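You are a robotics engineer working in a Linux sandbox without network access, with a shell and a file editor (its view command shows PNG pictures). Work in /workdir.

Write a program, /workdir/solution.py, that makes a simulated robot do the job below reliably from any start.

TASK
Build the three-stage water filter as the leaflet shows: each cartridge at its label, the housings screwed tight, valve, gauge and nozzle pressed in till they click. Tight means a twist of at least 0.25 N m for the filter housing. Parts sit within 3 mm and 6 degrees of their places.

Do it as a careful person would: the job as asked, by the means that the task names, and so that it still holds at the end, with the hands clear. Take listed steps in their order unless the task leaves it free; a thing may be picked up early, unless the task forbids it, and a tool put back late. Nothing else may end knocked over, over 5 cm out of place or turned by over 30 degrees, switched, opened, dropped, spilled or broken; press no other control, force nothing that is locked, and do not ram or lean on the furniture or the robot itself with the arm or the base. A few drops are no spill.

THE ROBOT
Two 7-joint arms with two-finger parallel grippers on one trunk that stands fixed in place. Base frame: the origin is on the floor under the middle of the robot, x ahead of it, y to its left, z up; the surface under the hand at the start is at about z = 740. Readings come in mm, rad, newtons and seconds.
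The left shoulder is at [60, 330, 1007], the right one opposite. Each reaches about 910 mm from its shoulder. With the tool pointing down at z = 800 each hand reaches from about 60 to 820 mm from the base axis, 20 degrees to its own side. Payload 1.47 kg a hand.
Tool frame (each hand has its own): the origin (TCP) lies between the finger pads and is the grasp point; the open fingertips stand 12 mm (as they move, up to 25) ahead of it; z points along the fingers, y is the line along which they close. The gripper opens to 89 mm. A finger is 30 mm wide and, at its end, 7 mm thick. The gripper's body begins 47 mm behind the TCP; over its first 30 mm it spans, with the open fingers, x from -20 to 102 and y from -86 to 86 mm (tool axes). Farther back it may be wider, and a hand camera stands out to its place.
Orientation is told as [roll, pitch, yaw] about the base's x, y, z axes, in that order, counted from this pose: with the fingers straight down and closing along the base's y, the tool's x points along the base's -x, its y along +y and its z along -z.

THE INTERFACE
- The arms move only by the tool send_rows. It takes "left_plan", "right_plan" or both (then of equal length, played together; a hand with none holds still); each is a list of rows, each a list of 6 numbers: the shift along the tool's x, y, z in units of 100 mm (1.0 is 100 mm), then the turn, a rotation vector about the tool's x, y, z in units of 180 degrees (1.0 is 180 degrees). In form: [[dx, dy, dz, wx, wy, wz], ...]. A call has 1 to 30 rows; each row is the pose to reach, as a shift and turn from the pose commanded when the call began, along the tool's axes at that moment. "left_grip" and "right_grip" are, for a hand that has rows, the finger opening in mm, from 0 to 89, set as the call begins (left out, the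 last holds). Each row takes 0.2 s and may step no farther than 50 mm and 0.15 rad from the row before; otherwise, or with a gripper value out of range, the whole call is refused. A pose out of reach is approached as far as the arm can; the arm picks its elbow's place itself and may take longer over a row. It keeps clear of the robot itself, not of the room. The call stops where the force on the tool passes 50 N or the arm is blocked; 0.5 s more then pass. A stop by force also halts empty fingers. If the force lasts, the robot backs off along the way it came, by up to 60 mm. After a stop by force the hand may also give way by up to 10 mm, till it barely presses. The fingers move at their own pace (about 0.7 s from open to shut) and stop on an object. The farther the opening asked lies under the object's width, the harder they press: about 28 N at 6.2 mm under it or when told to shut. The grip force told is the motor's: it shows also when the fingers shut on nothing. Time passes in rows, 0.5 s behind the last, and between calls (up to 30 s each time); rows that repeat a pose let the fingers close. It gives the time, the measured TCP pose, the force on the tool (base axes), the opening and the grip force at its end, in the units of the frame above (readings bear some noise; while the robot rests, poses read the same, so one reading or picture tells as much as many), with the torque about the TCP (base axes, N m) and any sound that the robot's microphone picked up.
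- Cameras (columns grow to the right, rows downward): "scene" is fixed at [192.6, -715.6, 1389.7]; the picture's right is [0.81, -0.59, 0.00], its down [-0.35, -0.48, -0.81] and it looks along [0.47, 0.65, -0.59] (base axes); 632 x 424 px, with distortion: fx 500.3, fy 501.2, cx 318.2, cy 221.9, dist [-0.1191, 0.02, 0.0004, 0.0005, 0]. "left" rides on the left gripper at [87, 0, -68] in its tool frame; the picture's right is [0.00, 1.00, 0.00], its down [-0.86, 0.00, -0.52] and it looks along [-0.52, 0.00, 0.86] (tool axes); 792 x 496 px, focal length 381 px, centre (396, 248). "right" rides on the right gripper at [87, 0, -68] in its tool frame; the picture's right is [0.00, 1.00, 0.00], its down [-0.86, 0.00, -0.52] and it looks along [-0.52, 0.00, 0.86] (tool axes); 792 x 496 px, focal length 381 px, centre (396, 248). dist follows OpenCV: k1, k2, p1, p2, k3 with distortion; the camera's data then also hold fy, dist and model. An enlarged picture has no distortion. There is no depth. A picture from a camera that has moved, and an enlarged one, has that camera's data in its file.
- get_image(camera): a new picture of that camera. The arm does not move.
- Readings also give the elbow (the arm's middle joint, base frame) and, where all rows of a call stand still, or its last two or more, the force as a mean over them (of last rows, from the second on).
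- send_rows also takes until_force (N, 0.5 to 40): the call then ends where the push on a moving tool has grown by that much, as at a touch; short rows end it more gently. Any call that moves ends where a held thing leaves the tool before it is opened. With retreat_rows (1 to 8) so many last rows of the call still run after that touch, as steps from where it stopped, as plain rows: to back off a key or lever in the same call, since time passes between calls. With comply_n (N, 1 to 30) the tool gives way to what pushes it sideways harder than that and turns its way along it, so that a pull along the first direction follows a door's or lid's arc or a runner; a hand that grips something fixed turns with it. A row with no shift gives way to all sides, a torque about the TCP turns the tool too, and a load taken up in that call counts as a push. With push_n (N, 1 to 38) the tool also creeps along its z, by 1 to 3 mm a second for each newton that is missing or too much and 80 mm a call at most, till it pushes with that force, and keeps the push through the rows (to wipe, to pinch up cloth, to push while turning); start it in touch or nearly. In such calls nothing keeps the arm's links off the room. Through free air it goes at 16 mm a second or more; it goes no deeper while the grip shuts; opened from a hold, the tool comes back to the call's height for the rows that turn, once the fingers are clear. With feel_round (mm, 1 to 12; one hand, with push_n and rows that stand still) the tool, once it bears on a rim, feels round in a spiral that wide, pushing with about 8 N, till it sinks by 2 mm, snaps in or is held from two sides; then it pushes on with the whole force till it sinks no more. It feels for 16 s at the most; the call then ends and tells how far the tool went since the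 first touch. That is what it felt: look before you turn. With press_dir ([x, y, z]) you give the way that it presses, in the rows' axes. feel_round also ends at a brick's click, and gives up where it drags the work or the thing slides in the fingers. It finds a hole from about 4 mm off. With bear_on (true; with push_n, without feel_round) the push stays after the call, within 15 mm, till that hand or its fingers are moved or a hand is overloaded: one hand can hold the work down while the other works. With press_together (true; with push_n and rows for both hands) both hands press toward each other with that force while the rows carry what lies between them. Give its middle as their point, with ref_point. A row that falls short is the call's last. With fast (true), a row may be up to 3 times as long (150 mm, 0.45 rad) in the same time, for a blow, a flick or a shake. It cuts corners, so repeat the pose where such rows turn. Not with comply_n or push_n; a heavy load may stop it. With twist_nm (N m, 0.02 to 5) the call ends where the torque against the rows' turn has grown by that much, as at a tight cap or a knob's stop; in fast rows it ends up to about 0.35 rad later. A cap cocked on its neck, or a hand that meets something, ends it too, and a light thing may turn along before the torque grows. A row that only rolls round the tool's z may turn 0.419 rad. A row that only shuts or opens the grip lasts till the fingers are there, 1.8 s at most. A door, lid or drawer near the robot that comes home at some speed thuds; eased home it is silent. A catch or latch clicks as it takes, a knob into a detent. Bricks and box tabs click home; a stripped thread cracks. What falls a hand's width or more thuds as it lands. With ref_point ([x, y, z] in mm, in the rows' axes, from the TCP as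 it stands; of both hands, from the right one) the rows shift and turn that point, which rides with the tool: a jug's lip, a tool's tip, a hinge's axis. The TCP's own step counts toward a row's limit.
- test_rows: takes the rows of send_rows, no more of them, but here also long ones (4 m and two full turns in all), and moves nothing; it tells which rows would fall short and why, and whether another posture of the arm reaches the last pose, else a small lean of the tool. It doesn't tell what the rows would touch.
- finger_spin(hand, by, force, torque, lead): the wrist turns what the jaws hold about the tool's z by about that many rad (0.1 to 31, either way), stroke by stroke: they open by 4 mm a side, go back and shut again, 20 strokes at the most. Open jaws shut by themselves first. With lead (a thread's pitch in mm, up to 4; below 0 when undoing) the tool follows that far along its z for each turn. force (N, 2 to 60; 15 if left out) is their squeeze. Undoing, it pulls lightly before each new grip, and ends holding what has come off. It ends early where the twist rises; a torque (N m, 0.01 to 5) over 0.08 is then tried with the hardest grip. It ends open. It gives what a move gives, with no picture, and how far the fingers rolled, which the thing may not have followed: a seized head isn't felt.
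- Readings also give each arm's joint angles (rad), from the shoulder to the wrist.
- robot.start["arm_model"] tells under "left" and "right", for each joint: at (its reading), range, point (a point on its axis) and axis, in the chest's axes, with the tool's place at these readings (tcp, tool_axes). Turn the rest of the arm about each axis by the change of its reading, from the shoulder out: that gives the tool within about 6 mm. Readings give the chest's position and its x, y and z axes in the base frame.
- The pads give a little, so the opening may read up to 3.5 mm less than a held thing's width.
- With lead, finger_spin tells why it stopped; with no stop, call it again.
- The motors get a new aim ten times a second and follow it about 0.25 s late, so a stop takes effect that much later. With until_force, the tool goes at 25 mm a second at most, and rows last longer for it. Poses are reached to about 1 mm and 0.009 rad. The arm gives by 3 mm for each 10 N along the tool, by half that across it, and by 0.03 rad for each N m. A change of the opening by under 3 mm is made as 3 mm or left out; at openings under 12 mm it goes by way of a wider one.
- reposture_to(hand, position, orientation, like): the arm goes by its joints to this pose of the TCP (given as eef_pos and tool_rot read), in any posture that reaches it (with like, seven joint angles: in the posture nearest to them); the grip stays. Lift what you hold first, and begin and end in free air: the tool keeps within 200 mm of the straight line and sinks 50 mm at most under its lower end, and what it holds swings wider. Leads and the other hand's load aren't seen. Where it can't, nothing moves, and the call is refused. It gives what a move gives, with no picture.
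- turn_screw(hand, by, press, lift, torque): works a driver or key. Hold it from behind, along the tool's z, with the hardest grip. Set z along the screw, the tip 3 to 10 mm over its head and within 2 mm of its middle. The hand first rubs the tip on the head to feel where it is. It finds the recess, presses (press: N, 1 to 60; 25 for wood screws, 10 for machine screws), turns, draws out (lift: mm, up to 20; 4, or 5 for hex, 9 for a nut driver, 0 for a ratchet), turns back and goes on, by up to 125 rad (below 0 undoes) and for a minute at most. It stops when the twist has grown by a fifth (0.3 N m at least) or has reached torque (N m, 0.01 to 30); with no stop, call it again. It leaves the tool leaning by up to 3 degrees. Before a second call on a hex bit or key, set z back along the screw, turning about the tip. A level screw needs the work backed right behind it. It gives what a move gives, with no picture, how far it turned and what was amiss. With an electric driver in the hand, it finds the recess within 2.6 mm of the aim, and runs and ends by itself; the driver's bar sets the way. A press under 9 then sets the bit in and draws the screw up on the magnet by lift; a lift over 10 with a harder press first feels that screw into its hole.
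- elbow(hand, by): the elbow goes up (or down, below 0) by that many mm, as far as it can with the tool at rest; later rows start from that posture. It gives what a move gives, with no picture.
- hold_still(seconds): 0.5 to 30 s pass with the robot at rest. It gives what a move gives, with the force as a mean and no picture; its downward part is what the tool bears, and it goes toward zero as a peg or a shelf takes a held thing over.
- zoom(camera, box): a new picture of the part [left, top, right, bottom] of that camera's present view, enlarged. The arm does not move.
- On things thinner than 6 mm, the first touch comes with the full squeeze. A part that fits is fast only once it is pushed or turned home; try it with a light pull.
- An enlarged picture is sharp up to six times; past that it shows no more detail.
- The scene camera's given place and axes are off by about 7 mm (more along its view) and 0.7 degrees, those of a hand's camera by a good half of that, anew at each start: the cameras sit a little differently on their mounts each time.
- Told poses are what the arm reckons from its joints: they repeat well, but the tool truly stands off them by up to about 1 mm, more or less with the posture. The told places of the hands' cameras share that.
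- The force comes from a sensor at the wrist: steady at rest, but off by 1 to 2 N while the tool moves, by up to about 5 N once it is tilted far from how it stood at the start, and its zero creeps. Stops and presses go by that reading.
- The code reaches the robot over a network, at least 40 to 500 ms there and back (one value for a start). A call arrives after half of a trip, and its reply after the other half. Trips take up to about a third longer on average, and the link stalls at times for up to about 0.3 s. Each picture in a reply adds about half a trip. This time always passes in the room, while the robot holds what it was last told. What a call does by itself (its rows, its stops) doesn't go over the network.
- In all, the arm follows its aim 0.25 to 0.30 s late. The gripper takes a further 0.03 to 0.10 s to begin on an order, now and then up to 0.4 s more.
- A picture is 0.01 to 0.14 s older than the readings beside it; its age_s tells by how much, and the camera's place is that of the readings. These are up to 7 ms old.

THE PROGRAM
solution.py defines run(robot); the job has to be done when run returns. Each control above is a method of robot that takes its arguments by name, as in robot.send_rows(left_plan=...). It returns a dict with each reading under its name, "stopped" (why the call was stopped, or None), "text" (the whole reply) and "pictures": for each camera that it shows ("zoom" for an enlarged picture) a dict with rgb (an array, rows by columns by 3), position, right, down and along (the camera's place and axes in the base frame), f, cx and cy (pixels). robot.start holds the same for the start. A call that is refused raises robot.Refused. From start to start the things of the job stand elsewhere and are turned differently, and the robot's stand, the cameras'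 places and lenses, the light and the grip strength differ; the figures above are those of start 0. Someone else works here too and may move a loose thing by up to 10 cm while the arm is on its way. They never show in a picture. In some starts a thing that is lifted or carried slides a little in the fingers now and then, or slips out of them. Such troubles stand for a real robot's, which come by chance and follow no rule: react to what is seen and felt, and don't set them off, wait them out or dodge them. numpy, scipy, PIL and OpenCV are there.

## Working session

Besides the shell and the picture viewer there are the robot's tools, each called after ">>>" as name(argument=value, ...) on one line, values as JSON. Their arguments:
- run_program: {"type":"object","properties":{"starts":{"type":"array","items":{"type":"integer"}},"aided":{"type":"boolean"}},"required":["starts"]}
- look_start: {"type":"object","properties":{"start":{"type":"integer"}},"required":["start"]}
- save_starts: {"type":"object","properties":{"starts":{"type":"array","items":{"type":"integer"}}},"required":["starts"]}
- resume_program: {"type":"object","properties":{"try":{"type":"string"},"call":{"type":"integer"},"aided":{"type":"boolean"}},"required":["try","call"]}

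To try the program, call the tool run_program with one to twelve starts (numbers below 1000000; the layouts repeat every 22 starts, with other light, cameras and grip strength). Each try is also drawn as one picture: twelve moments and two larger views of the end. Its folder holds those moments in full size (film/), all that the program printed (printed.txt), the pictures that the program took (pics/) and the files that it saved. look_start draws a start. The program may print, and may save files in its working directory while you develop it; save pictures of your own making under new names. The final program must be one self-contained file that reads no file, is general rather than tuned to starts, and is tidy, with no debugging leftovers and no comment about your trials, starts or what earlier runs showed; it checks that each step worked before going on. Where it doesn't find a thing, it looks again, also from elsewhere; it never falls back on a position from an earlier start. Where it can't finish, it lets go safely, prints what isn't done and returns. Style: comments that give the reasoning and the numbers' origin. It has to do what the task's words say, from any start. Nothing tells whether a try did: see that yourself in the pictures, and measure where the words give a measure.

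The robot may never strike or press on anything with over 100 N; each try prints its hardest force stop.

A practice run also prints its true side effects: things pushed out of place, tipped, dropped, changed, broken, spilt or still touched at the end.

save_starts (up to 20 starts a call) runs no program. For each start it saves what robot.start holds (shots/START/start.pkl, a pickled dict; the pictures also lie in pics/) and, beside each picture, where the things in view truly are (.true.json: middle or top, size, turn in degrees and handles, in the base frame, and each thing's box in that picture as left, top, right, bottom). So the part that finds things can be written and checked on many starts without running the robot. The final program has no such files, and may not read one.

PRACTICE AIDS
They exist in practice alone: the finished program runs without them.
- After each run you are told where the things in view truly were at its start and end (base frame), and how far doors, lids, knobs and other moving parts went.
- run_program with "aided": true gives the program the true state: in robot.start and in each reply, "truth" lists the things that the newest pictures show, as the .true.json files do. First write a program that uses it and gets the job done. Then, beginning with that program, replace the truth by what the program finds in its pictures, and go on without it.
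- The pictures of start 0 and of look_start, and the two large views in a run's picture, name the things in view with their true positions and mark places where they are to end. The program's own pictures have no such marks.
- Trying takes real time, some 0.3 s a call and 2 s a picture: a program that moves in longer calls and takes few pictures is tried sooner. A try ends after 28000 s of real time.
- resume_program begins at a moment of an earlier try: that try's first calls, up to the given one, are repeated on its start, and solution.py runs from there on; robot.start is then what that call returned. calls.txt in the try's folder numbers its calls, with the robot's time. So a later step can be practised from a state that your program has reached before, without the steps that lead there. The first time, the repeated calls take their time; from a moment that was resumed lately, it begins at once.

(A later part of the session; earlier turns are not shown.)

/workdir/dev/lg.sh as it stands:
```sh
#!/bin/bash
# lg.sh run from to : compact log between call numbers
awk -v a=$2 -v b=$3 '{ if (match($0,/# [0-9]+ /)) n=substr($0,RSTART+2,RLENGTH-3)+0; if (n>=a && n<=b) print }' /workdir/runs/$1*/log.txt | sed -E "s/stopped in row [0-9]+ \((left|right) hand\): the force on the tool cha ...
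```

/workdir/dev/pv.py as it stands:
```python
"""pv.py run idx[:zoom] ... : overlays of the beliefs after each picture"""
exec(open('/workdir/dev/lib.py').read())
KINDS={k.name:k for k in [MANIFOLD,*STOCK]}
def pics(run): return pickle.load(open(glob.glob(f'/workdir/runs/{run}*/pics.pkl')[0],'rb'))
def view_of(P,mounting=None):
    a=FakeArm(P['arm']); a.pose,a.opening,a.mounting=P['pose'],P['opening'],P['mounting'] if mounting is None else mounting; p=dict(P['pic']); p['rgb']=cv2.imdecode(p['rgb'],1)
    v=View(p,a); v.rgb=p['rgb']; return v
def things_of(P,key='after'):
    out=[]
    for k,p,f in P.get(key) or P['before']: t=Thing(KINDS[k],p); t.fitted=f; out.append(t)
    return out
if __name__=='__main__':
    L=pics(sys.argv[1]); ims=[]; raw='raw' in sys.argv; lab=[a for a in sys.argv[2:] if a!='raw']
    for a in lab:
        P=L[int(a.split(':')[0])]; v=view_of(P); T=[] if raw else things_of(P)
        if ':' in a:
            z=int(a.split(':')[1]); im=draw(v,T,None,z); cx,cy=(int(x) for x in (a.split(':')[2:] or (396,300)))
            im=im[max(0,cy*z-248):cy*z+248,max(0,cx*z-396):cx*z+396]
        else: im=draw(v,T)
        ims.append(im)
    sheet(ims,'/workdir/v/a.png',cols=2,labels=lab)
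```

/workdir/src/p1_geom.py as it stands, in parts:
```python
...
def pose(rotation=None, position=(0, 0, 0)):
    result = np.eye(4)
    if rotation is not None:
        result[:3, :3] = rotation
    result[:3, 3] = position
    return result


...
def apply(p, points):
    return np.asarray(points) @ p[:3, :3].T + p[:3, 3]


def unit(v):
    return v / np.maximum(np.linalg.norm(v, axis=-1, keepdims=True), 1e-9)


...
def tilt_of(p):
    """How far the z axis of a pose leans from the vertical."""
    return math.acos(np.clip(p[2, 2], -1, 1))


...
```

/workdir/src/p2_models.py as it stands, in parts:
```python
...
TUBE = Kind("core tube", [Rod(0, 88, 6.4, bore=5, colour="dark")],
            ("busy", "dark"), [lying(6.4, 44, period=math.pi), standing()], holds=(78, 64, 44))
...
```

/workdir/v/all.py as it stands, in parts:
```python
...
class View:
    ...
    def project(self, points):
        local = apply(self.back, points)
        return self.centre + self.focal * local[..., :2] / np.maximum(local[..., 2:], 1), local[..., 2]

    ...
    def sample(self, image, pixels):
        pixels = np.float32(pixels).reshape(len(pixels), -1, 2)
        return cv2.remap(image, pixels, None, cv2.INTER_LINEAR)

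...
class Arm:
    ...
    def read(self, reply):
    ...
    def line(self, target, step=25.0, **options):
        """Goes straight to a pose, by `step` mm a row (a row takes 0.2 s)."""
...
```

```bash
cd /workdir && dev/lg.sh 052_start113 195 510 | head -330
```

```text
 # 195 421s R send 28 {u: 5} [760.3 0.9 770.2] F [0.1 0.1 0.4] w 44.1 
 # 196 422s R send 1 {g: 0.0} [760.4 0.6 771.1] F [0.1 0. 1.1] w 26.4 
 # 197 425s R send 10 {u: 14} [760.1 0.7 800.8] F [0.2 0. 0.1] w 26.4 
 > set_down
 # 198 427s R send 5 [760.1 1.3 905.8] F [0.2 0. 0.1] w 26.4 
 # 201 433s R send 4 [ 443.8 -160.3 810.8] F [0.3 0.2 0.5] w 26.4 
 # 202 440s R send 30 {u: 3} [ 444.6 -160.4 775.7] F [0.2 0.2 0.5] w 26.4 
 # 203 442s R send 11 {u: 3} [ 444.1 -160.5 770.9] F [0.3 0.2 1. ] w 26.4 TOUCH
 # 204 443s R send 8 {u: 3} [ 444.1 -160.6 770.9] F [0.3 0. 0.9] w 26.4 TOUCH
 # 205 444s R send 1 [ 444.1 -160.5 770.9] F [ 0.2 -0.1 0.9] w 26.4 
 # 206 445s R send 1 {g: 41.4} [ 444.1 -160.6 770.9] F [0.3 0. 0.9] w 41.2 
 # 207 447s R send 7 [ 444.5 -160.3 841.6] F [0.3 0.4 0.8] w 41.2 
 # 208 picture 40 right set_down
 gone? inlet valve False moved 2.9 err [-1.9 0.7 0.3] tilt 90/90 yaw -153/-153.0
== 3 core tube call 208 t 447 cpu 127
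> take core tube
 > come_to core tube
 # 209 451s R send 1 {g: 26.36} [ 444.4 -160.1 841.3] F [0.3 0.4 0.7] w 26.4 
 # 210 453s R send 3 [ 444.3 -160.5 901.3] F [0.1 0.3 0.5] w 26.1 
 # 213 picture 41 right come_to
 gone? core tube False moved 2.5 err [1.2 0.2 0. ] tilt 0/0 yaw -179/-89.0
 < come_to right lean 15/15 cost 0.1 w 12 s 0 o 26 back 0/0 err [0.5 1.1 0. ] tilt 0/0 yaw -179/-89.0
 # 214 459s R send 1 [ 640.5 -431.1 903.6] F [0.3 0.1 0.7] w 26.1 
 # 215 465s R send 28 {u: 5} [ 641. -431.4 833.8] F [0.4 0.4 0.5] w 26.1 
 # 216 466s R send 1 {g: 0.0} [ 641. -431.4 833.8] F [0.3 0.4 0.6] w 12.8 
 # 217 469s R send 10 {u: 14} [ 641.2 -431.3 863.5] F [0.3 0.1 0.3] w 12.8 
> insert core tube
 # 218 470s R send 4 [ 640.6 -431.5 953.3] F [ 0.5 0.2 -0.1] w 12.8 
Trying again, as the core tube left the fingers.
> recover
 # 220 474s R send 1 {g: 14.0} [ 684.1 -280.9 947.6] F [0.1 0.2 0.4] w 13.9 
 # 221 475s R send 5 [ 736.2 -368.5 980.5] F [0.3 0.4 0.3] w 13.9 
 # 222 477s R send 1 {g: 89.0} [ 736.1 -368.4 980.5] F [0. 0.1 0.2] w 88.7 
 > take_stock
 gone? core tube False moved 2.4 err [0.7 0.3 0. ] tilt 0/0 yaw -179/-89.0
 < take_stock missing []
> take core tube
 > come_to core tube
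 # 240 518s R send 1 {g: 26.36} [ 682.1 -227.4 901.4] F [0.1 0.2 0.2] w 26.7 
 # 243 picture 49 right come_to
 gone? core tube False moved 1.8 err [-1. 0.8 0. ] tilt 0/0 yaw -179/-89.0
 gone? core tube False moved 4.7 err [ 1.4 26.4 -5.6] tilt 90/90 yaw 87/177.0
 < come_to right lean 15/15 cost 0.1 w 12 s 0 o 26 back 0/0 err [-1. 0.8 0. ] tilt 0/0 yaw -179/-89.0
 # 244 526s R send 1 [ 734.6 -431. 903.8] F [-0.1 0.1 0.3] w 26.7 
 # 245 532s R send 28 {u: 5} [ 734.8 -430.8 833.8] F [0.1 0.1 0.5] w 26.7 
 # 246 534s R send 1 {g: 0.0} [ 734.7 -430.8 833.8] F [-0.1 0. 0.6] w 12.8 
 # 247 536s R send 10 {u: 14} [ 734.9 -430.9 863.7] F [0.4 0.2 0.4] w 12.8 
> insert core tube
 # 248 538s R send 4 [ 734.4 -431. 953.8] F [0.1 0.1 0.3] w 12.8 
 # 250 541s R send 3 [638.7 56.9 896.2] F [0. 0.2 0.5] w 12.8 
 # 251 picture 50 right aim
 > measure_load
 < measure_load [640.5 61.3 808.4] share 0.67 err [-0.9 1.3 0.4] tilt 1/0 yaw -135/-45.0
 > mouth core tube
 < mouth [-1.4 0.1 43.7]
 # 252 543s R send 1 [637.1 56.6 886.2] F [0.1 0.4 0.4] w 12.8 
 > lower
 # 253 547s R send 16 {u: 3.5} [637.7 56.5 867. ] F [0.5 0.2 0.2] w 12.8 
 # 254 550s R send 11 {u: 3.5} [638.1 56.9 857.9] F [0.4 0.2 0.9] w 12.8 TOUCH
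 # 255 551s R send 4 {u: 3.5} [638.1 56.8 857.9] F [0.3 0.1 1.2] w 12.8 TOUCH
 # 256 553s R send 1 [637.5 56.2 858.1] F [1.6 1.1 0.3] w 12.8 
 # 257 554s R send 1 {g: 27.8} [637.4 56.3 858.8] F [0.2 0.2 0.4] w 27.5 
 # 258 556s R send 7 [637.2 55.9 928.4] F [0.3 0.1 0.4] w 27.5 
 # 259 picture 51 right insert
 > see_in_place core tube core tube
 < see_in_place merit 0.17 err [-0.2 0.8 0. ] tilt 0/0 yaw -90/-45.0
== 4 core tube call 259 t 556 cpu 146
> take core tube
 > come_to core tube
 # 260 558s R send 1 {g: 26.36} [637.1 56. 928.3] F [0.2 0.3 0.6] w 27.5 
 # 262 picture 52 right come_to
 < come_to right lean 15/15 cost 0.1 w 12 s 0 o 26 back 0/0 err [-1.2 0. 0. ] tilt 0/0 yaw -179/-89.0
 # 263 569s R send 28 {u: 5} [ 684.2 -432.1 834. ] F [0.1 0.2 0.3] w 27.5 
 # 264 570s R send 1 {g: 0.0} [ 684. -432. 833.8] F [0. 0.3 0.3] w 12.8 
 # 265 573s R send 10 {u: 14} [ 684.4 -431.6 863.9] F [0.2 0.3 0.3] w 12.8 
> insert core tube
 # 266 574s R send 4 [ 684. -432. 953.7] F [0.2 0.3 0.2] w 12.8 
 # 270 584s R send 3 [637.8 -28.8 895.9] F [0.3 0.1 0.2] w 12.8 
 # 271 picture 53 right aim
 > measure_load
 < measure_load [642.8 -29.2 806.7] share 0.68 err [-1.4 0.7 0.7] tilt 2/0 yaw 165/-102.0
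 > mouth core tube
 < mouth [-1.4 -0.2 44.2]
 # 272 586s R send 1 [635.6 -28.8 897.1] F [0.3 0.2 0.6] w 12.8 
 # 273 picture 54 right aim
 > measure_load
 < measure_load [638.8 -28.8 808.3] share 0.72 err [-1.5 0. 0.3] tilt 0/1 yaw 165/-102.0
 > mouth core tube
 < mouth [-1.4 -0. 44.4]
 # 274 588s R send 2 [635.7 -28.9 887.1] F [0.1 0.3 0.3] w 12.8 
 > lower
 # 275 592s R send 16 {u: 3.5} [636.4 -29.2 869.2] F [2.2 0.4 0.5] w 12.8 
 # 276 595s R send 11 {u: 3.5} [636.3 -29. 859.8] F [0.7 0.1 0.8] w 12.8 TOUCH
 # 277 596s R send 4 {u: 3.5} [636.1 -29.2 859.8] F [1.2 0.4 0.3] w 12.8 TOUCH
 # 278 597s R send 1 [635.9 -29.2 859.8] F [2.3 0.5 0. ] w 12.8 
 # 279 598s R send 1 {g: 27.8} [635.7 -29. 859.8] F [-0.1 0.3 0.3] w 27.5 
 # 280 600s R send 7 [635.3 -29.1 930. ] F [-0.2 0.4 0.1] w 27.5 
 # 281 picture 55 right insert
 > see_in_place core tube core tube
 < see_in_place merit 0.18 err [-0.2 0.8 0. ] tilt 0/0 yaw -90/-102.0
== 5 core tube call 281 t 600 cpu 149
> take core tube
 > come_to core tube
 # 282 616s R send 1 {g: 27.59} [635.4 -28.8 930.1] F [0. 0.4 0.1] w 27.5 
 # 284 620s R send 3 [ 685.9 -249.9 836.8] F [0.2 0.4 0.4] w 27.5 
 # 285 picture 56 right come_to
 gone? core tube False moved 3.1 err [ 0.1 29.2 -5.6] tilt 90/90 yaw 88/177.0
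 # 286 625s R send 1 {g: 27.63} [ 685.7 -249.9 836.7] F [0.1 0.3 0.4] w 27.5 
 # 287 626s R send 1 [ 683.1 -247.7 836.7] F [0.2 0.5 0.3] w 27.5 
 # 288 picture 57 right come_to
 < come_to right lean 0/0 cost 1.8 w 14 s 0 o 28 back 0/0 err [-0.4 29. -5.6] tilt 90/90 yaw 89/177.0
 # 289 627s R send 1 [ 682.2 -248.1 836.8] F [0. 0.4 0.3] w 27.5 
 # 290 634s R send 28 {u: 5} [ 682.4 -248. 766.2] F [0.2 0.3 0.4] w 27.5 
 # 291 635s R send 1 {g: 0.0} [ 682.4 -248.1 766.5] F [0.2 0.3 0.5] w 12.5 
 # 292 638s R send 10 {u: 14} [ 682.5 -247.9 796.4] F [ 0.2 0.3 -0.1] w 12.5 
> set_down
 # 293 640s R send 5 [ 682.4 -247.8 901.5] F [ 0.1 0.4 -0.1] w 12.5 
 # 295 643s R send 4 [360.1 143.4 806.4] F [0.3 0.2 0.5] w 12.5 
 # 296 650s R send 30 {u: 3} [359.9 143.6 771.1] F [0.3 0.4 0.1] w 12.5 
 # 297 652s R send 11 {u: 3} [360.1 143.1 765.6] F [0. 0.1 0.6] w 12.5 TOUCH
 # 298 654s R send 7 {u: 3} [360.2 143.3 765.6] F [0. 0. 0.7] w 12.5 TOUCH
 # 299 654s R send 1 [360.3 143.4 765.6] F [0.1 0.1 0.4] w 12.5 
 # 300 656s R send 1 {g: 27.5} [360.3 143.3 765.6] F [0.1 0.2 0.4] w 27.3 
 # 301 658s R send 7 [359.8 142.9 835.8] F [0.3 0.4 0.2] w 27.3 
 # 302 picture 58 right set_down
 gone? core tube False moved 6.0 err [-2.7 27.3 -0.7] tilt 90/90 yaw -179/-179.0
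> take core tube
 > come_to core tube
 # 303 660s R send 1 {g: 26.8} [359.8 143. 836. ] F [0.2 0.4 0.2] w 27.3 
 # 304 661s R send 2 [352.9 173.2 836.5] F [0.1 0.4 0.2] w 27.3 
 # 305 picture 59 right come_to
 < come_to right lean 0/90 cost 1.7 w 13 s 0 o 27 back 0/45 err [-3.1 26.3 -0.7] tilt 90/90 yaw -180/-179.0
 # 306 662s R send 1 [354.3 172.8 836.5] F [0.1 0.4 0.2] w 27.3 
 # 307 669s R send 28 {u: 5} [354.2 172.4 766.6] F [0. 0.2 0.2] w 27.3 
 # 308 670s R send 1 {g: 0.0} [354. 172.2 766.4] F [0.1 0.2 0.2] w 0.0 
Trying again, as the fingers did not close on the core tube.
> recover
 # 309 671s R send 1 {g: 14.0} [354. 172.2 766.4] F [0. 0.3 0.2] w 13.9 
 # 310 673s R send 6 [353.1 172.4 901.3] F [ 0. 0.4 -0.1] w 13.9 
 > take_stock
 gone? pressure gauge False moved 2.2 err [ 1. 0.8 -0.2] tilt 90/90 yaw -120/60.0
 < take_stock missing []
> take core tube
 > come_to core tube
 # 332 723s R send 1 {g: 26.67} [ 250.2 -479.6 1129.5] F [0. 0.1 0.2] w 26.7 
 # 335 729s R send 2 [577.4 190.1 868.9] F [0.1 0. 0.3] w 26.7 
 # 336 picture 67 right come_to
 gone? filter housing False moved 2.5 err [-2.4 1.9 0. ] tilt 90/90 yaw -65/-117.0
 gone? core tube True moved 0.0 err [-34.9 158.2 -33.3] tilt 73/0 yaw -163/-45.0
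Trying again, as the core tube seems not to be where it was.
> recover
 # 337 731s R send 1 {g: 40.7} [577.5 190. 869. ] F [ 0. -0.1 0.3] w 40.9 
 # 338 732s R send 2 [578. 189.9 898.8] F [ 0.1 -0.2 0.3] w 40.9 
 > take_stock
 gone? sediment cartridge False moved 2.0 err [0.4 0.1 0. ] tilt 0/0 yaw -0/-176.0
 gone? carbon cartridge False moved 1.8 err [0.3 0.9 0. ] tilt 0/0 yaw -0/53.0
 gone? filter housing False moved 2.4 err [-0.6 0.4 0. ] tilt 90/90 yaw -65/-117.0
 gone? core tube True moved 0.0 err [-34.9 158.2 -33.3] tilt 73/0 yaw -163/-45.0
 < take_stock missing []
> take core tube
 > come_to core tube
 # 361 804s R send 1 {g: 26.78} [ 250. -480. 1129.9] F [0.1 0.1 0.1] w 26.7 
 # 364 811s R send 2 [582. -24.5 871.2] F [ 0.2 -0.5 -0.3] w 26.7 
 # 365 picture 75 right come_to
 < come_to right lean 45/12 cost 4.5 w 13 s 0 o 27 back 0/0 err [-56.5 33.6 -60.1] tilt 58/0 yaw -75/-102.0
 # 366 818s R send 28 {u: 5} [582.2 -24.2 800.7] F [ 0.3 -0.3 -0.1] w 26.7 
 # 367 819s R send 1 {g: 0.0} [582.3 -24.7 800.3] F [ 0.3 -0.3 -0.1] w 0.0 
Trying again, as the fingers did not close on the core tube.
> recover
 # 368 820s R send 1 {g: 14.0} [582.3 -24.7 800.3] F [ 0.4 -0.3 -0.1] w 13.9 
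 # 369 822s R send 5 [581.5 -24.2 905.4] F [ 0.5 -0.3 -0.3] Tz -0.06 w 13.9 
 > take_stock
 gone? fitting block False moved 2.8 
 < take_stock missing []
> make_room core tube
 > slide seal holder
 > come_to seal holder
 # 392 894s R send 1 {g: 64.92} [ 250.2 -479.6 1129.7] F [0.2 0.3 0.3] w 64.7 
 # 395 901s R send 2 [ 632.4 -310.4 843.7] F [0. 0.2 0.2] w 64.7 
 # 396 picture 83 right come_to
 gone? core tube True moved 0.0 err [ 41.1 -216.1 -57.6] tilt 73/0 yaw -175/-102.0
Trying again, as the core tube seems not to be where it was.
> recover
 # 397 902s R send 1 {g: 78.7} [ 632.3 -310.5 843.6] F [0.1 0.1 0.2] w 78.9 
 # 398 903s R send 2 [ 632.1 -310.5 888.8] F [0.1 0.2 0.1] w 78.9 
 # 400 907s R send 1 {g: 89.0} [ 632.5 -409.4 979.8] F [0.3 0.2 0.2] w 88.7 
 > take_stock
 gone? fitting block False moved 1.9 
 gone? core tube True moved 0.0 err [ 41.1 -216.1 -57.6] tilt 73/0 yaw -175/-102.0
 < take_stock missing ['core tube']
 > take_stock
 gone? carbon cartridge False moved 1.5 err [-0.5 0.9 0. ] tilt 0/0 yaw -0/53.0
 < take_stock missing []
> take core tube
 > come_to core tube
 # 443 1013s L send 1 {g: 27.25} [ 250. 479.6 1130.5] F [ 1.1 -0.2 -1. ] w 26.7 
 # 446 1019s L send 3 [578.4 185.1 837.3] F [ 0.9 -0.2 -0.9] w 26.7 
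 # 447 picture 99 left come_to
 gone? filter housing True moved 0.0 err [-0.5 0.8 0. ] tilt 90/90 yaw -65/-117.0
Trying again, as the filter housing seems not to be where it was.
> recover
 # 448 1021s L send 1 {g: 40.7} [578.4 185.2 837.2] F [ 1. -0.3 -0.8] w 40.9 
 # 449 1022s L send 3 [577.9 185.4 896.7] F [ 0.9 -0.2 -0.9] w 40.9 
 # 451 1025s L send 1 {g: 89.0} [578.5 85.1 981.2] F [ 1. -0.2 -0.9] w 88.7 
 > take_stock
 gone? sediment cartridge False moved 1.6 err [0.2 0.4 0. ] tilt 0/0 yaw 0/-176.0
 < take_stock missing []
> take core tube
 > come_to core tube
 # 461 1067s L send 1 {g: 27.25} [578.5 285.2 980.4] F [ 1.1 -0.4 -0.6] w 27.5 
 # 464 1073s L send 3 [579.5 184.5 836.9] F [ 1.1 -0.4 -0.5] w 27.5 
 # 465 picture 104 left come_to
 gone? sediment cartridge False moved 1.6 err [0.7 1.9 0. ] tilt 0/0 yaw 0/-176.0
 gone? filter housing True moved 0.0 err [-0.7 0.6 0. ] tilt 90/90 yaw -65/-117.0
 < come_to left lean 0/0 cost 3.3 w 13 s 0 o 27 back 0/0 err [-57.2 74.9 -67.6] tilt 90/0 yaw 90/-45.0
 # 466 1080s L send 28 {u: 5} [579.9 184.6 766.5] F [ 1. -0.3 -0.6] w 27.5 
 # 467 1081s L send 1 {g: 0.0} [578.7 184.3 766.3] F [-1.5 -0.6 0. ] w 3.5 
Trying again, as the fingers did not close on the core tube.
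> recover
 # 468 1083s L send 1 {g: 17.5} [579.5 184.3 766.8] F [ 1. -0.3 -0.7] w 17.7 
 # 469 1085s L send 6 [579.7 184.7 900.9] F [ 0.9 -0.3 -0.7] w 17.7 
 # 471 1089s L send 1 {g: 89.0} [582.9 33.9 980.2] F [ 0.9 -0.2 -0.8] w 88.7 
 > take_stock
 < take_stock missing []
> take core tube
 > come_to core tube
 # 481 1111s L send 1 {g: 26.36} [582.5 232.6 980.4] F [ 1.1 -0.2 -0.7] w 26.1 
 # 483 1115s L send 1 [473.2 -15.1 889.5] F [ 1.1 -0.3 -0.8] w 26.1 
 # 484 picture 109 left come_to
 gone? core tube True moved 0.0 err [ 103.5 -116.2 32. ] tilt 27/90 yaw -56/-179.0
Trying again, as the core tube seems not to be where it was.
> recover
 # 485 1117s L send 1 {g: 40.1} [473.2 -15.1 889.5] F [ 1. -0.3 -0.9] w 39.7 
 # 486 1118s L send 1 [473.7 -14.3 903.5] F [ 0.9 -0.4 -1. ] w 39.7 
 > take_stock
 gone? pressure gauge False moved 1.6 err [-0.3 1. -0.2] tilt 90/90 yaw -120/60.0
 gone? core tube True moved 0.0 err [ 103.5 -116.2 32. ] tilt 27/90 yaw -56/-179.0
 < take_stock missing []
> make_room core tube
Trying again, as no hand gets at the core tube.
Giving up, as 8 attempts have failed. Not fitted: core tube, sediment cartridge, carbon cartridge, resin cartridge, filter housing, filter housing, filter housing, inlet valve, pressure gauge, outlet nozzle.
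# 507 1176s R send 1 {g: 89.0} [621.8 -27.9 923. ] F [0.2 0.3 0.3] w 88.7 
END calls 509 t 1180 cpu 456 pics 117
```

```bash
cd /workdir && python3 dev/pv.py 052_start113 44 57 59 61 67 75
```

```text
(no output)
```

View /workdir/v/a.png

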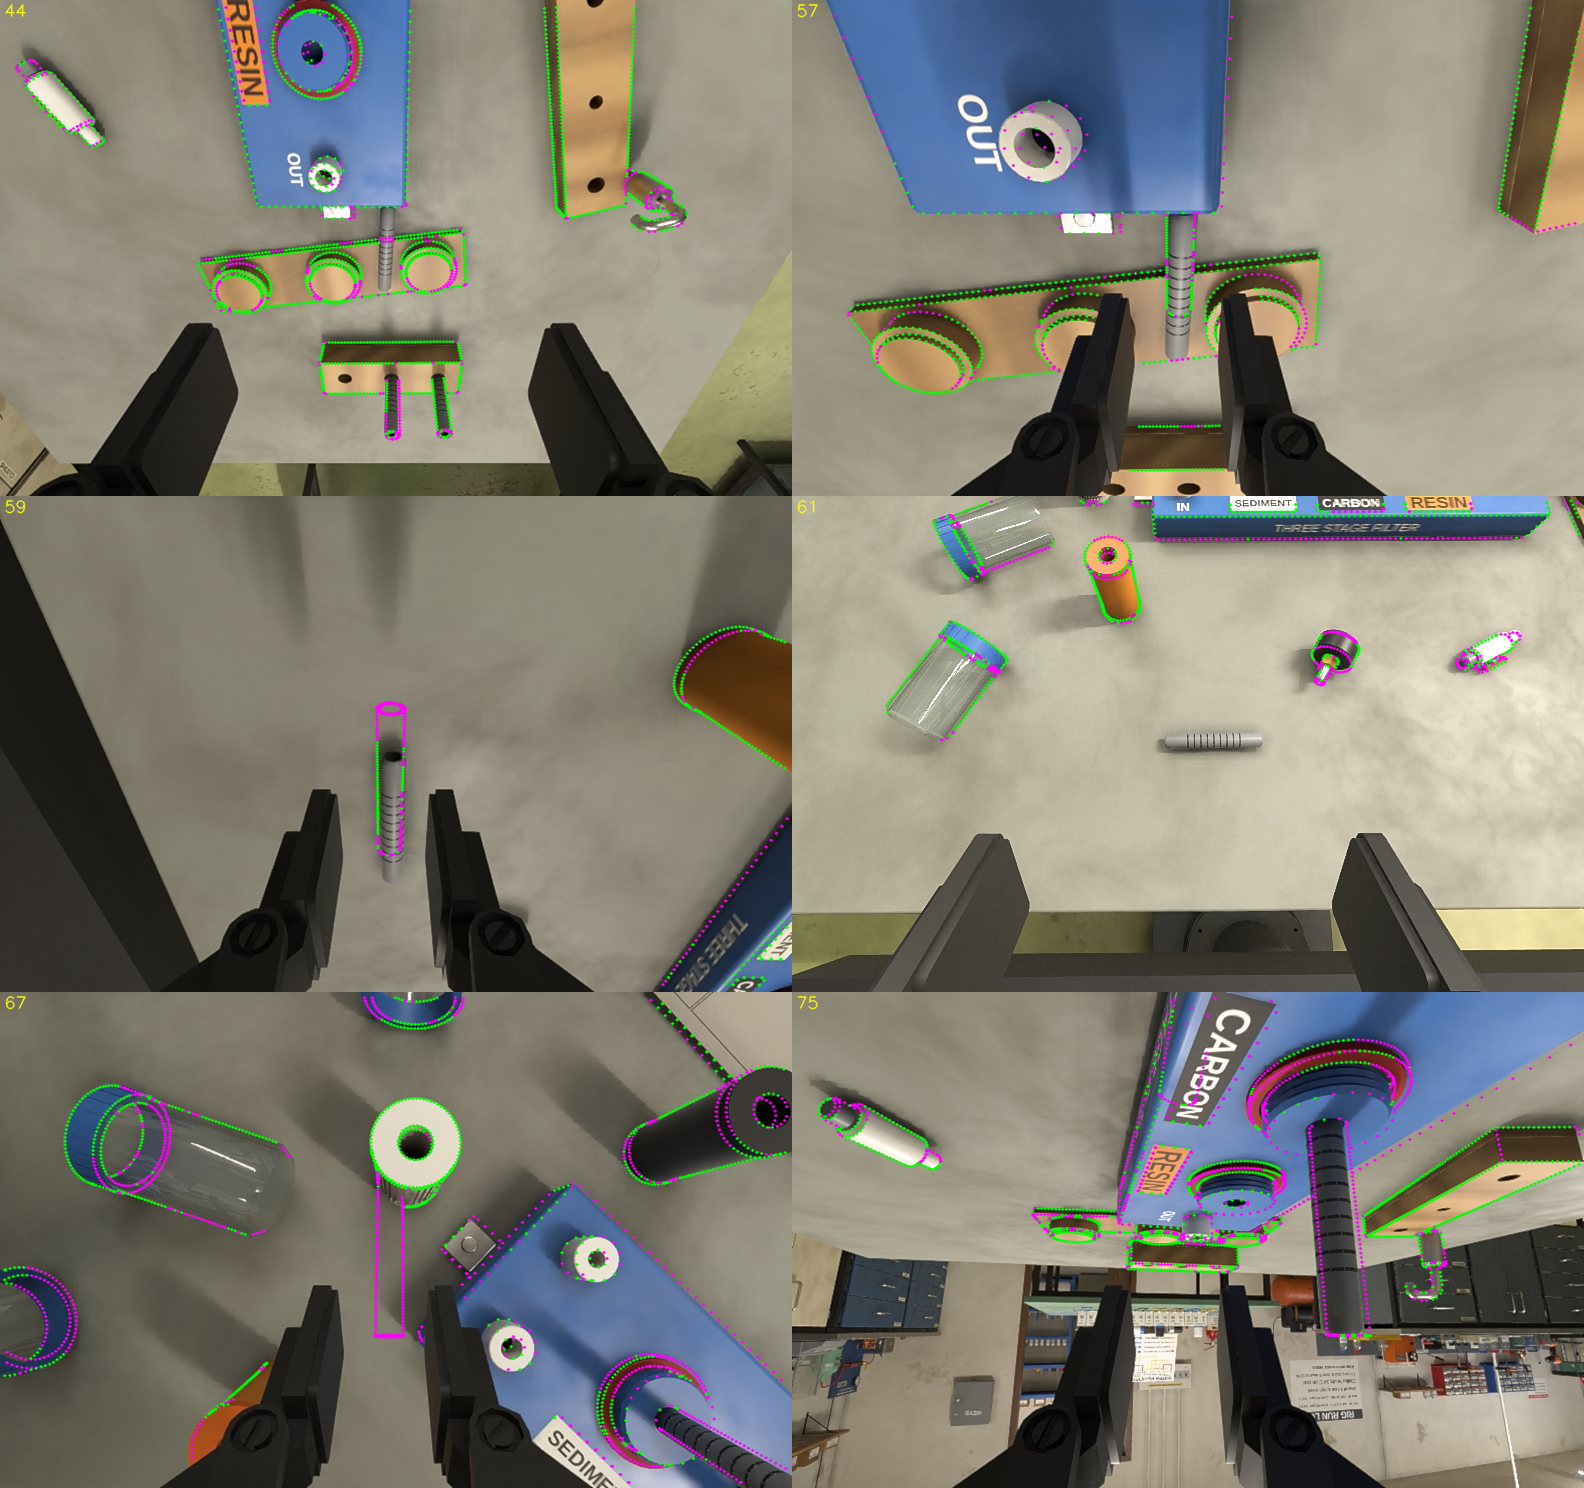

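```bash
cd /workdir && cat > dev/t48.py <<'EOF'
"""unrolls tubes along their axis from the truth"""
exec(open('/workdir/dev/pv.py').read().split("\nif __name__")[0])
def strip(v,A,B):
    ax=unit(B-A); side=unit(np.cross(ax,A-v.eye)); front=np.cross(ax,side); front*=np.sign(front@(v.eye-A))
    zs=np.arange(-10,98,0.1); us=np.arange(-12,12,0.1)
    P=A+zs[None,:,None]*ax+us[:,None,None]*side+np.sqrt(np.maximum(6.4**2-us**2,0))[:,None,None]*front
    im=v.sample(np.ascontiguousarray(v.rgb[...,::-1]),v.project(P)[0]).copy()
    for z in range(0,89,10): cv2.line(im,(100+10*z,0),(100+10*z,25),(0,255,0),1)
    cv2.line(im,(980,0),(980,240),(0,0,255),1); cv2.line(im,(100,0),(100,240),(0,0,255),1)
    return im
L=pics('052_start113'); ims=[]
for i in (50,53,54,75):
    P=L[i]; v=view_of(P); T=things_of(P)
    t=min([t for t in T if t.kind is TUBE and tilt_of(t.pose)<0.2],key=lambda t:np.linalg.norm(t.middle-v.eye))
    ims.append(strip(v,t.pose[:3,3],apply(t.pose,(0,0,88))))
for i in (59,61):
    P=L[i]; v=view_of(P); c=np.array([356,112,746.5]); ims.append(strip(v,c-(0,44,0),c+(0,44,0)))
cv2.imwrite('v/a.png',np.vstack(ims))
EOF
python3 dev/t48.py
```

```text
(no output)
```

View /workdir/v/a.png

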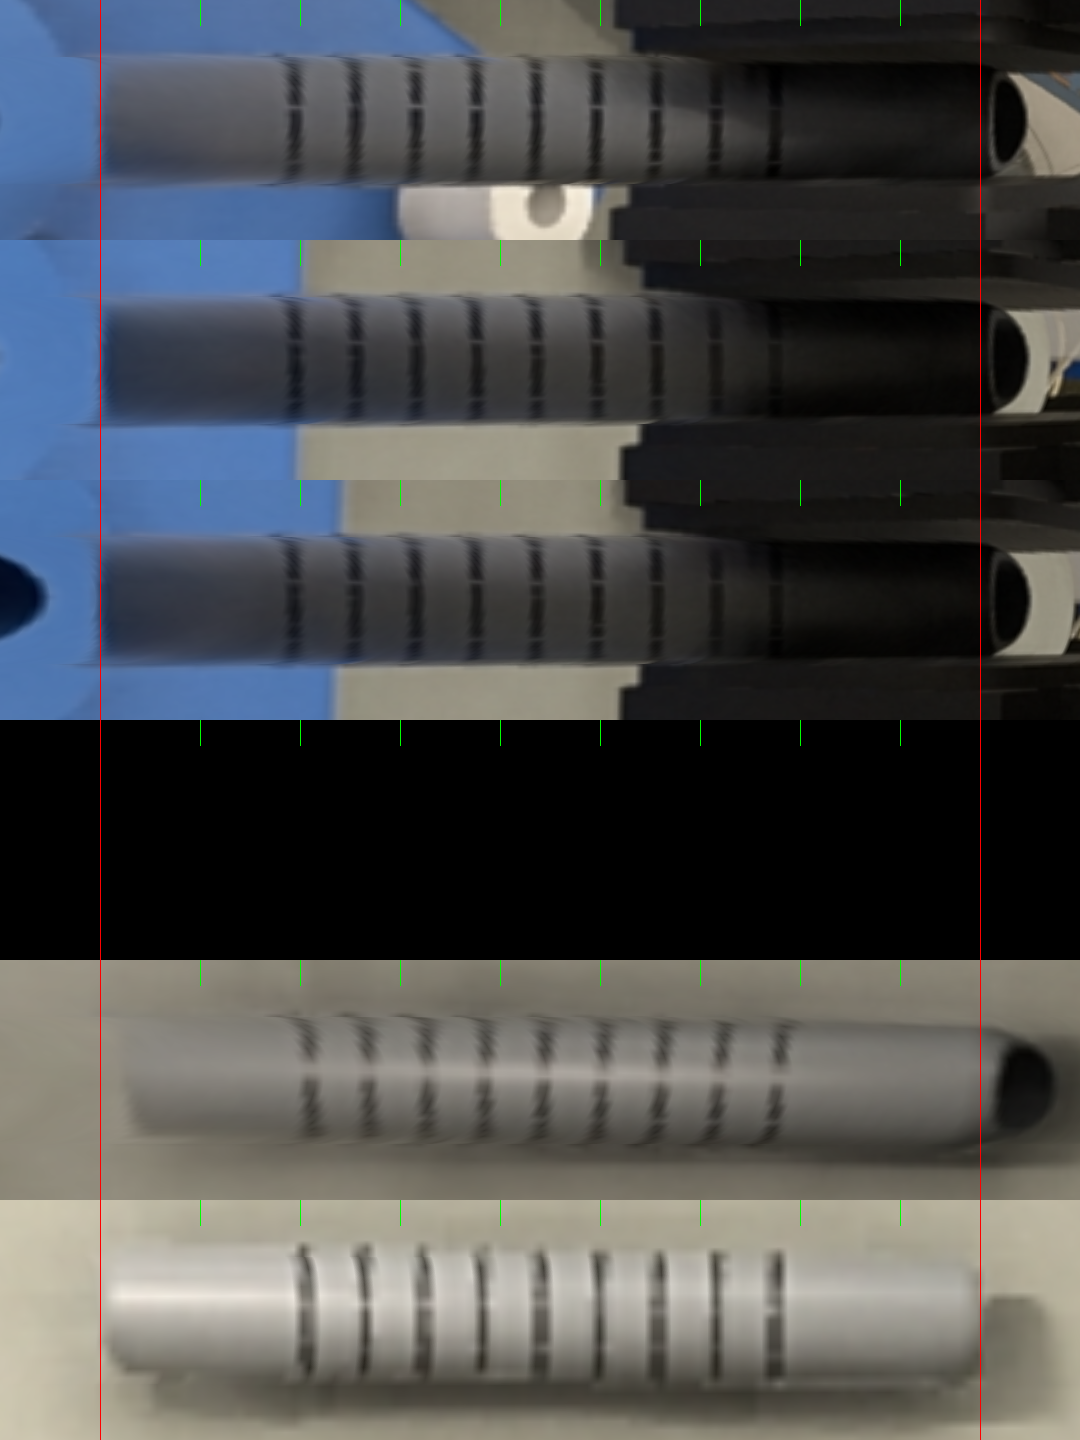

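```bash
cd /workdir && cat dev/x2.py dev/x3.py; ls dev; for r in runs/*/; do if [ -f $r/pics.pkl ]; then echo -n "$r "; grep -h "^Trying" $r/log.txt | sed 's/Trying again, as //' | tr '\n' '|' | cut -c1-250; echo; fi; done | grep -E "left the|rolled|not at its|not in its" 
```

```text
def experiment(s):
    s.lay_out(s.survey())
    s.persist(s.prepare)

def experiment(s):
    s.lay_out(s.survey())
    for p in s.places[:3]: s.persist(s.fill,p)
    raise KeyboardInterrupt
ba.py
build.py
e1.py
e2.py
e3.py
e4.py
e5.py
e6.py
e7.py
ed.py
kin0.py
lg.sh
lib.py
lib0.py
p0.pkl
p1.pkl
pv.py
ringlib.py
sheet.py
shim.py
show.py
t1.py
t10.py
t11.py
t12.py
t13.py
t14.py
t15.py
t16.py
t17.py
t18.py
t19.py
t2.py
t20.py
t21.py
t22.py
t23.py
t24.py
t25.py
t26.py
t27.py
t28.py
t29.py
t3.py
t30.py
t31.py
t32.py
t4.py
t40.py
t41.py
t42.py
t43.py
t44.py
t45.py
t46.py
t47.py
t48.py
t5.py
t6.py
t7.py
t8.py
t9.py
tab.py
x1.py
x2.py
x3.py
xlib.py
runs/032_start0/ the seal ring left the fingers.|the seal ring is not where it was.|
runs/034_start0/ the carbon cartridge left the fingers.|the fingers did not close on the carbon cartridge.|stopped in row 1 (left hand): the force on the tool passed its limit at 50 N (the readings are from after the stop); the commanded pose is now the measured one.
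runs/048_start126/ the filter housing seems not to be where it was.|the pressure gauge seems not to be where it was.|the right arm falls short of its goal.|the fingers did not close on the pressure gauge.|the pressure gauge is not in its port.|
runs/049_start123/ the outlet nozzle seems not to be where it was.|the outlet nozzle has rolled away.|the fingers did not close on the pressure gauge.|
runs/050_start116/ the carbon cartridge seems not to be where it was.|the inlet valve left the fingers.|the pressure gauge is held so that it can't be set down.|the pressure gauge has rolled away.|the pressure gauge is held so that it can't be set down.|
runs/050_start130/ the resin cartridge left the fingers.|
runs/051_start129/ the fingers did not close on the seal ring.|the sediment cartridge left the fingers.|
runs/052_start113/ the core tube left the fingers.|the fingers did not close on the core tube.|the core tube seems not to be where it was.|the fingers did not close on the core tube.|the core tube seems not to be where it was.|the filter housing seems not to be where i
runs/052_start114/ the fingers did not close on the outlet nozzle.|the inlet valve is held so that it can't be set down.|the outlet nozzle left the fingers.|the outlet nozzle left the fingers.|
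```

```bash
cd /workdir && dev/lg.sh 052_start110 478 575; grep -n "passed its" runs/052_start110/log.txt | cut -c1-250
```

```text
 < inspect foot 777.7 err [ 0.1 0. -0.3] tilt 2/2 yaw -57/33.0
 # 480 1254s L send 1 {g: 26.0} [644.6 137.7 943.9] F [0. 0.1 0.4] w 25.6 
 # 482 1262s L send 18 {u: 5} [615.6 138.9 857.3] F [ 0. -0.1 0.4] w 25.6 
 # 483 1263s L send 1 {g: 0.0} [615.6 139. 857.4] F [0.2 0.2 0.4] w 12.0 
 # 484 1268s L send 18 [612.2 137.7 858.2] F [-0.7 0.2 0.9] w 12.0 
 > press
 # 485 1269s L send 1 [613.6 137.4 858.1] F [-1.6 0.5 4.9] w 12.0 
 # 486 1270s L send 1 [613.3 137.9 858.1] F [0.4 1.1 6.8] w 12.0 
 # 487 1271s L send 1 [612.2 137.8 857.6] F [1.5 1.6 9.8] w 12.0 
 # 488 1272s L send 1 [610.5 136.9 857. ] F [ 0.5 0.9 13.2] w 12.0 
 # 489 1273s L send 1 [610.4 136.6 856.5] F [-1.4 1.2 17. ] w 12.0 
 # 490 1274s L send 1 [612.3 137.2 856. ] F [-1.4 0.7 20.7] w 12.0 
 # 491 1275s L send 1 [612.3 137.5 855.5] F [-0.6 0.4 23.6] w 12.0 
 # 492 1276s L send 1 [612.3 137.8 855.1] F [-0.6 0.3 26.6] w 12.0 
 # 493 1277s L send 1 [611.8 138. 851.3] F [0. 0.1 0.7] w 12.0 stopped in row 1 (left hand): the force on the tool passed its limit at 50 N (the readings are from after the stop)
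 # 494 1278s L send 1 [611.8 138. 851.3] F [-0.2 0.1 0.7] w 12.0 
 # 495 1279s L send 1 {g: 26.0} [612.9 137.7 851. ] F [-0.2 0.1 0.7] w 25.6 
 # 496 1281s L send 7 [612. 138. 921.2] F [-0.2 0.2 0.3] w 25.6 
 > inspect inlet valve
 # 498 1285s L send 1 {g: 89.0} [612.6 105.1 944.2] F [-0.2 -0.1 0.6] w 88.7 
 < inspect foot 772.2 err [ 0.8 -0.2 0.2] tilt 0/0 yaw 178/-91.0
== 13 pressure gauge call 505 t 1296 cpu 90
> take pressure gauge
 > come_to pressure gauge
 # 508 1331s R send 1 {g: 51.58} [ 250. -479.9 1130.1] F [-0.2 -1. -0.1] w 52.1 
 # 511 1338s R send 2 [ 877. -157. 869.6] F [ 0.3 -1.7 -0.8] Tz 0.22 w 52.1 
 # 512 picture 78 right come_to
 gone? leaflet False moved 2.7 
 < come_to right lean 60/30 cost 1.3 w 38 s 0 o 52 back 0/0 err [-0.5 -0.6 0.1] tilt 0/0 yaw -0/-117.0
 # 513 1339s R send 1 [ 876.1 -157.9 869.6] F [ 0.2 -1.6 -0.8] Tz 0.19 w 52.1 
 # 514 1346s R send 28 {u: 5} [ 876.4 -157.8 799.6] F [ 0.5 -1.8 -0.5] Tz 0.24 w 52.1 
 # 515 1347s R send 1 {g: 0.0} [ 876.3 -158.1 799.1] F [ 0.7 -1.9 -0.6] Tz 0.23 w 36.9 
 # 516 1350s R send 10 {u: 14} [ 876.4 -157.7 829.2] F [ 0.6 -1.6 -1.4] Tz 0.23 w 36.9 
> set_down
Trying again, as the pressure gauge is held so that it can't be set down.
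> recover
 # 517 1352s R send 5 [ 875.9 -157.7 934.2] F [ 0.5 -1.8 -0.9] Tz 0.25 w 36.9 
 > set_down
 # 520 1361s R send 4 [437.3 10.3 839.6] F [ 1. -0.4 0. ] w 36.9 
 # 521 1368s R send 30 {u: 3} [437.5 9.9 804.1] F [ 1.2 -0.7 -0.3] Tz -0.06 w 36.9 
 # 522 1370s R send 11 {u: 3} [437.8 9.9 799.1] F [ 1. -0.8 0.2] w 36.9 TOUCH
 # 523 1372s R send 7 {u: 3} [437.7 9.9 799.1] F [ 0.6 -1.1 0.6] w 36.9 TOUCH
 # 524 1373s R send 1 [437.7 9.9 799.1] F [ 0.7 -0.7 0.2] w 36.9 
 # 525 1374s R send 1 {g: 51.9} [437.8 9.9 799. ] F [ 1.1 -0.8 -0.1] Tz -0.05 w 52.1 
 # 526 1376s R send 7 [437.3 9.5 869.2] F [ 0.9 -0.9 -0.4] w 52.1 
 # 527 picture 79 right set_down
 gone? pressure gauge False moved 2.0 err [1.2 0.6 0.1] tilt 0/0 yaw -120/123.0
 # 528 1378s R send 1 {g: 66.1} [437.2 9.7 869.2] F [ 0.9 -0.6 -0.4] w 65.9 
 # 529 1379s R send 2 [437.5 9.9 899.1] F [ 0.8 -0.8 -0.2] w 65.9 
 # 531 1382s R send 1 {g: 89.0} [739.4 -78.5 946.6] F [ 1. -1. -0.2] Tz 0.13 w 88.7 
 > take_stock
 gone? outlet nozzle False moved 3.3 err [0.3 0.5 0.4] tilt 90/90 yaw -97/-96.0
 < take_stock missing []
> take pressure gauge
 > come_to pressure gauge
 # 544 1405s L send 1 {g: 51.56} [ 250.2 479.8 1130.2] F [0.2 0. 0.5] w 52.1 
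 # 547 1411s L send 2 [441.6 -0.5 861. ] F [0.1 0.2 0.4] w 52.1 
 # 548 picture 84 left come_to
 gone? pressure gauge False moved 1.5 err [-0.1 -0.1 0.1] tilt 0/0 yaw -120/123.0
 < come_to left lean 0/0 cost 0.0 w 38 s 0 o 52 back 0/0 err [-0.1 -0.1 0.1] tilt 0/0 yaw -120/123.0
 # 549 1413s L send 1 [440.3 -1.1 860.8] F [0.1 0.2 0.4] w 52.1 
 # 550 1419s L send 28 {u: 5} [440.5 -1.3 790.9] F [0.2 0.2 0.6] w 52.1 
 # 551 1421s L send 1 {g: 0.0} [440.5 -1.4 791.3] F [0.2 0. 0.7] w 37.2 
 # 552 1424s L send 10 {u: 14} [440.7 -0.6 821.1] F [0. 0. 0.] w 37.2 
> insert pressure gauge
 # 553 1426s L send 5 [440.2 -0.8 926.4] F [ 0.4 0.1 -0.1] w 37.2 
 # 556 1431s L send 3 [671.9 137.5 861.3] F [0.1 0.3 0.5] w 37.2 
 # 557 picture 85 left aim
 > measure_load
 < measure_load [671.6 137.4 810. ] share 0.79 err [-0.5 -0.7 0.1] tilt 0/0 yaw -45/-162.0
 > mouth pressure gauge
 < mouth [-0. 0.7 46. ]
 # 558 1433s L send 1 [673. 138.4 851.1] F [ 0. -0.1 0.4] w 37.2 
 > lower
 # 559 1438s L send 16 {u: 3.5} [672.7 138.2 832. ] F [-2. 0.5 0.7] w 37.2 
 # 560 1439s L send 7 {u: 3.5} [672.5 138.3 828.1] F [-0.6 -0.2 -0.2] w 37.2 TOUCH
 # 561 1441s L send 4 {u: 3.5} [672.5 138.1 825. ] F [-2. -1.2 0.6] w 37.2 
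 # 562 picture 86 left push_past_seal
 > measure_load
 < measure_load [672.1 137.5 774.1] share 0.88 err [ 0.1 -0.3 0.2] tilt 0/1 yaw -45/-162.0
 > press
 # 563 1443s L send 1 [672.4 138.3 824.9] F [-0.7 -0.9 0.2] w 37.2 
 # 564 1444s L send 1 [672.3 138.5 825.6] F [-0.3 -0.6 -0.1] w 37.2 
 # 565 1445s L send 1 {g: 52.2} [672.4 138.4 825.7] F [ 0.1 -0.1 0.3] w 51.7 
 # 566 1447s L send 7 [672.7 138.2 895.6] F [0.3 0.2 0.5] w 51.7 
> seat pressure gauge
 > inspect pressure gauge
 # 568 1452s L send 1 {g: 89.0} [604.1 137.4 929.7] F [ 0.3 -0.1 0.8] w 88.7 
 < inspect foot 773.3 err [ 0.5 -0.2 0.4] tilt 0/0 yaw -164/-165.0
 # 575 1462s L send 1 {g: 52.0} [672.4 170.3 944.2] F [0.4 0.2 0.3] w 51.7 
705:    # 493 1277s L send 1  [611.8 138.  851.3] F [0.  0.1 0.7] Tz -0.02 w 12.0 stopped in row 1 (left hand): the force on the tool passed its limit at 50 N (the readings are from after the stop); the commanded pose is now the measured one ['heard:
```

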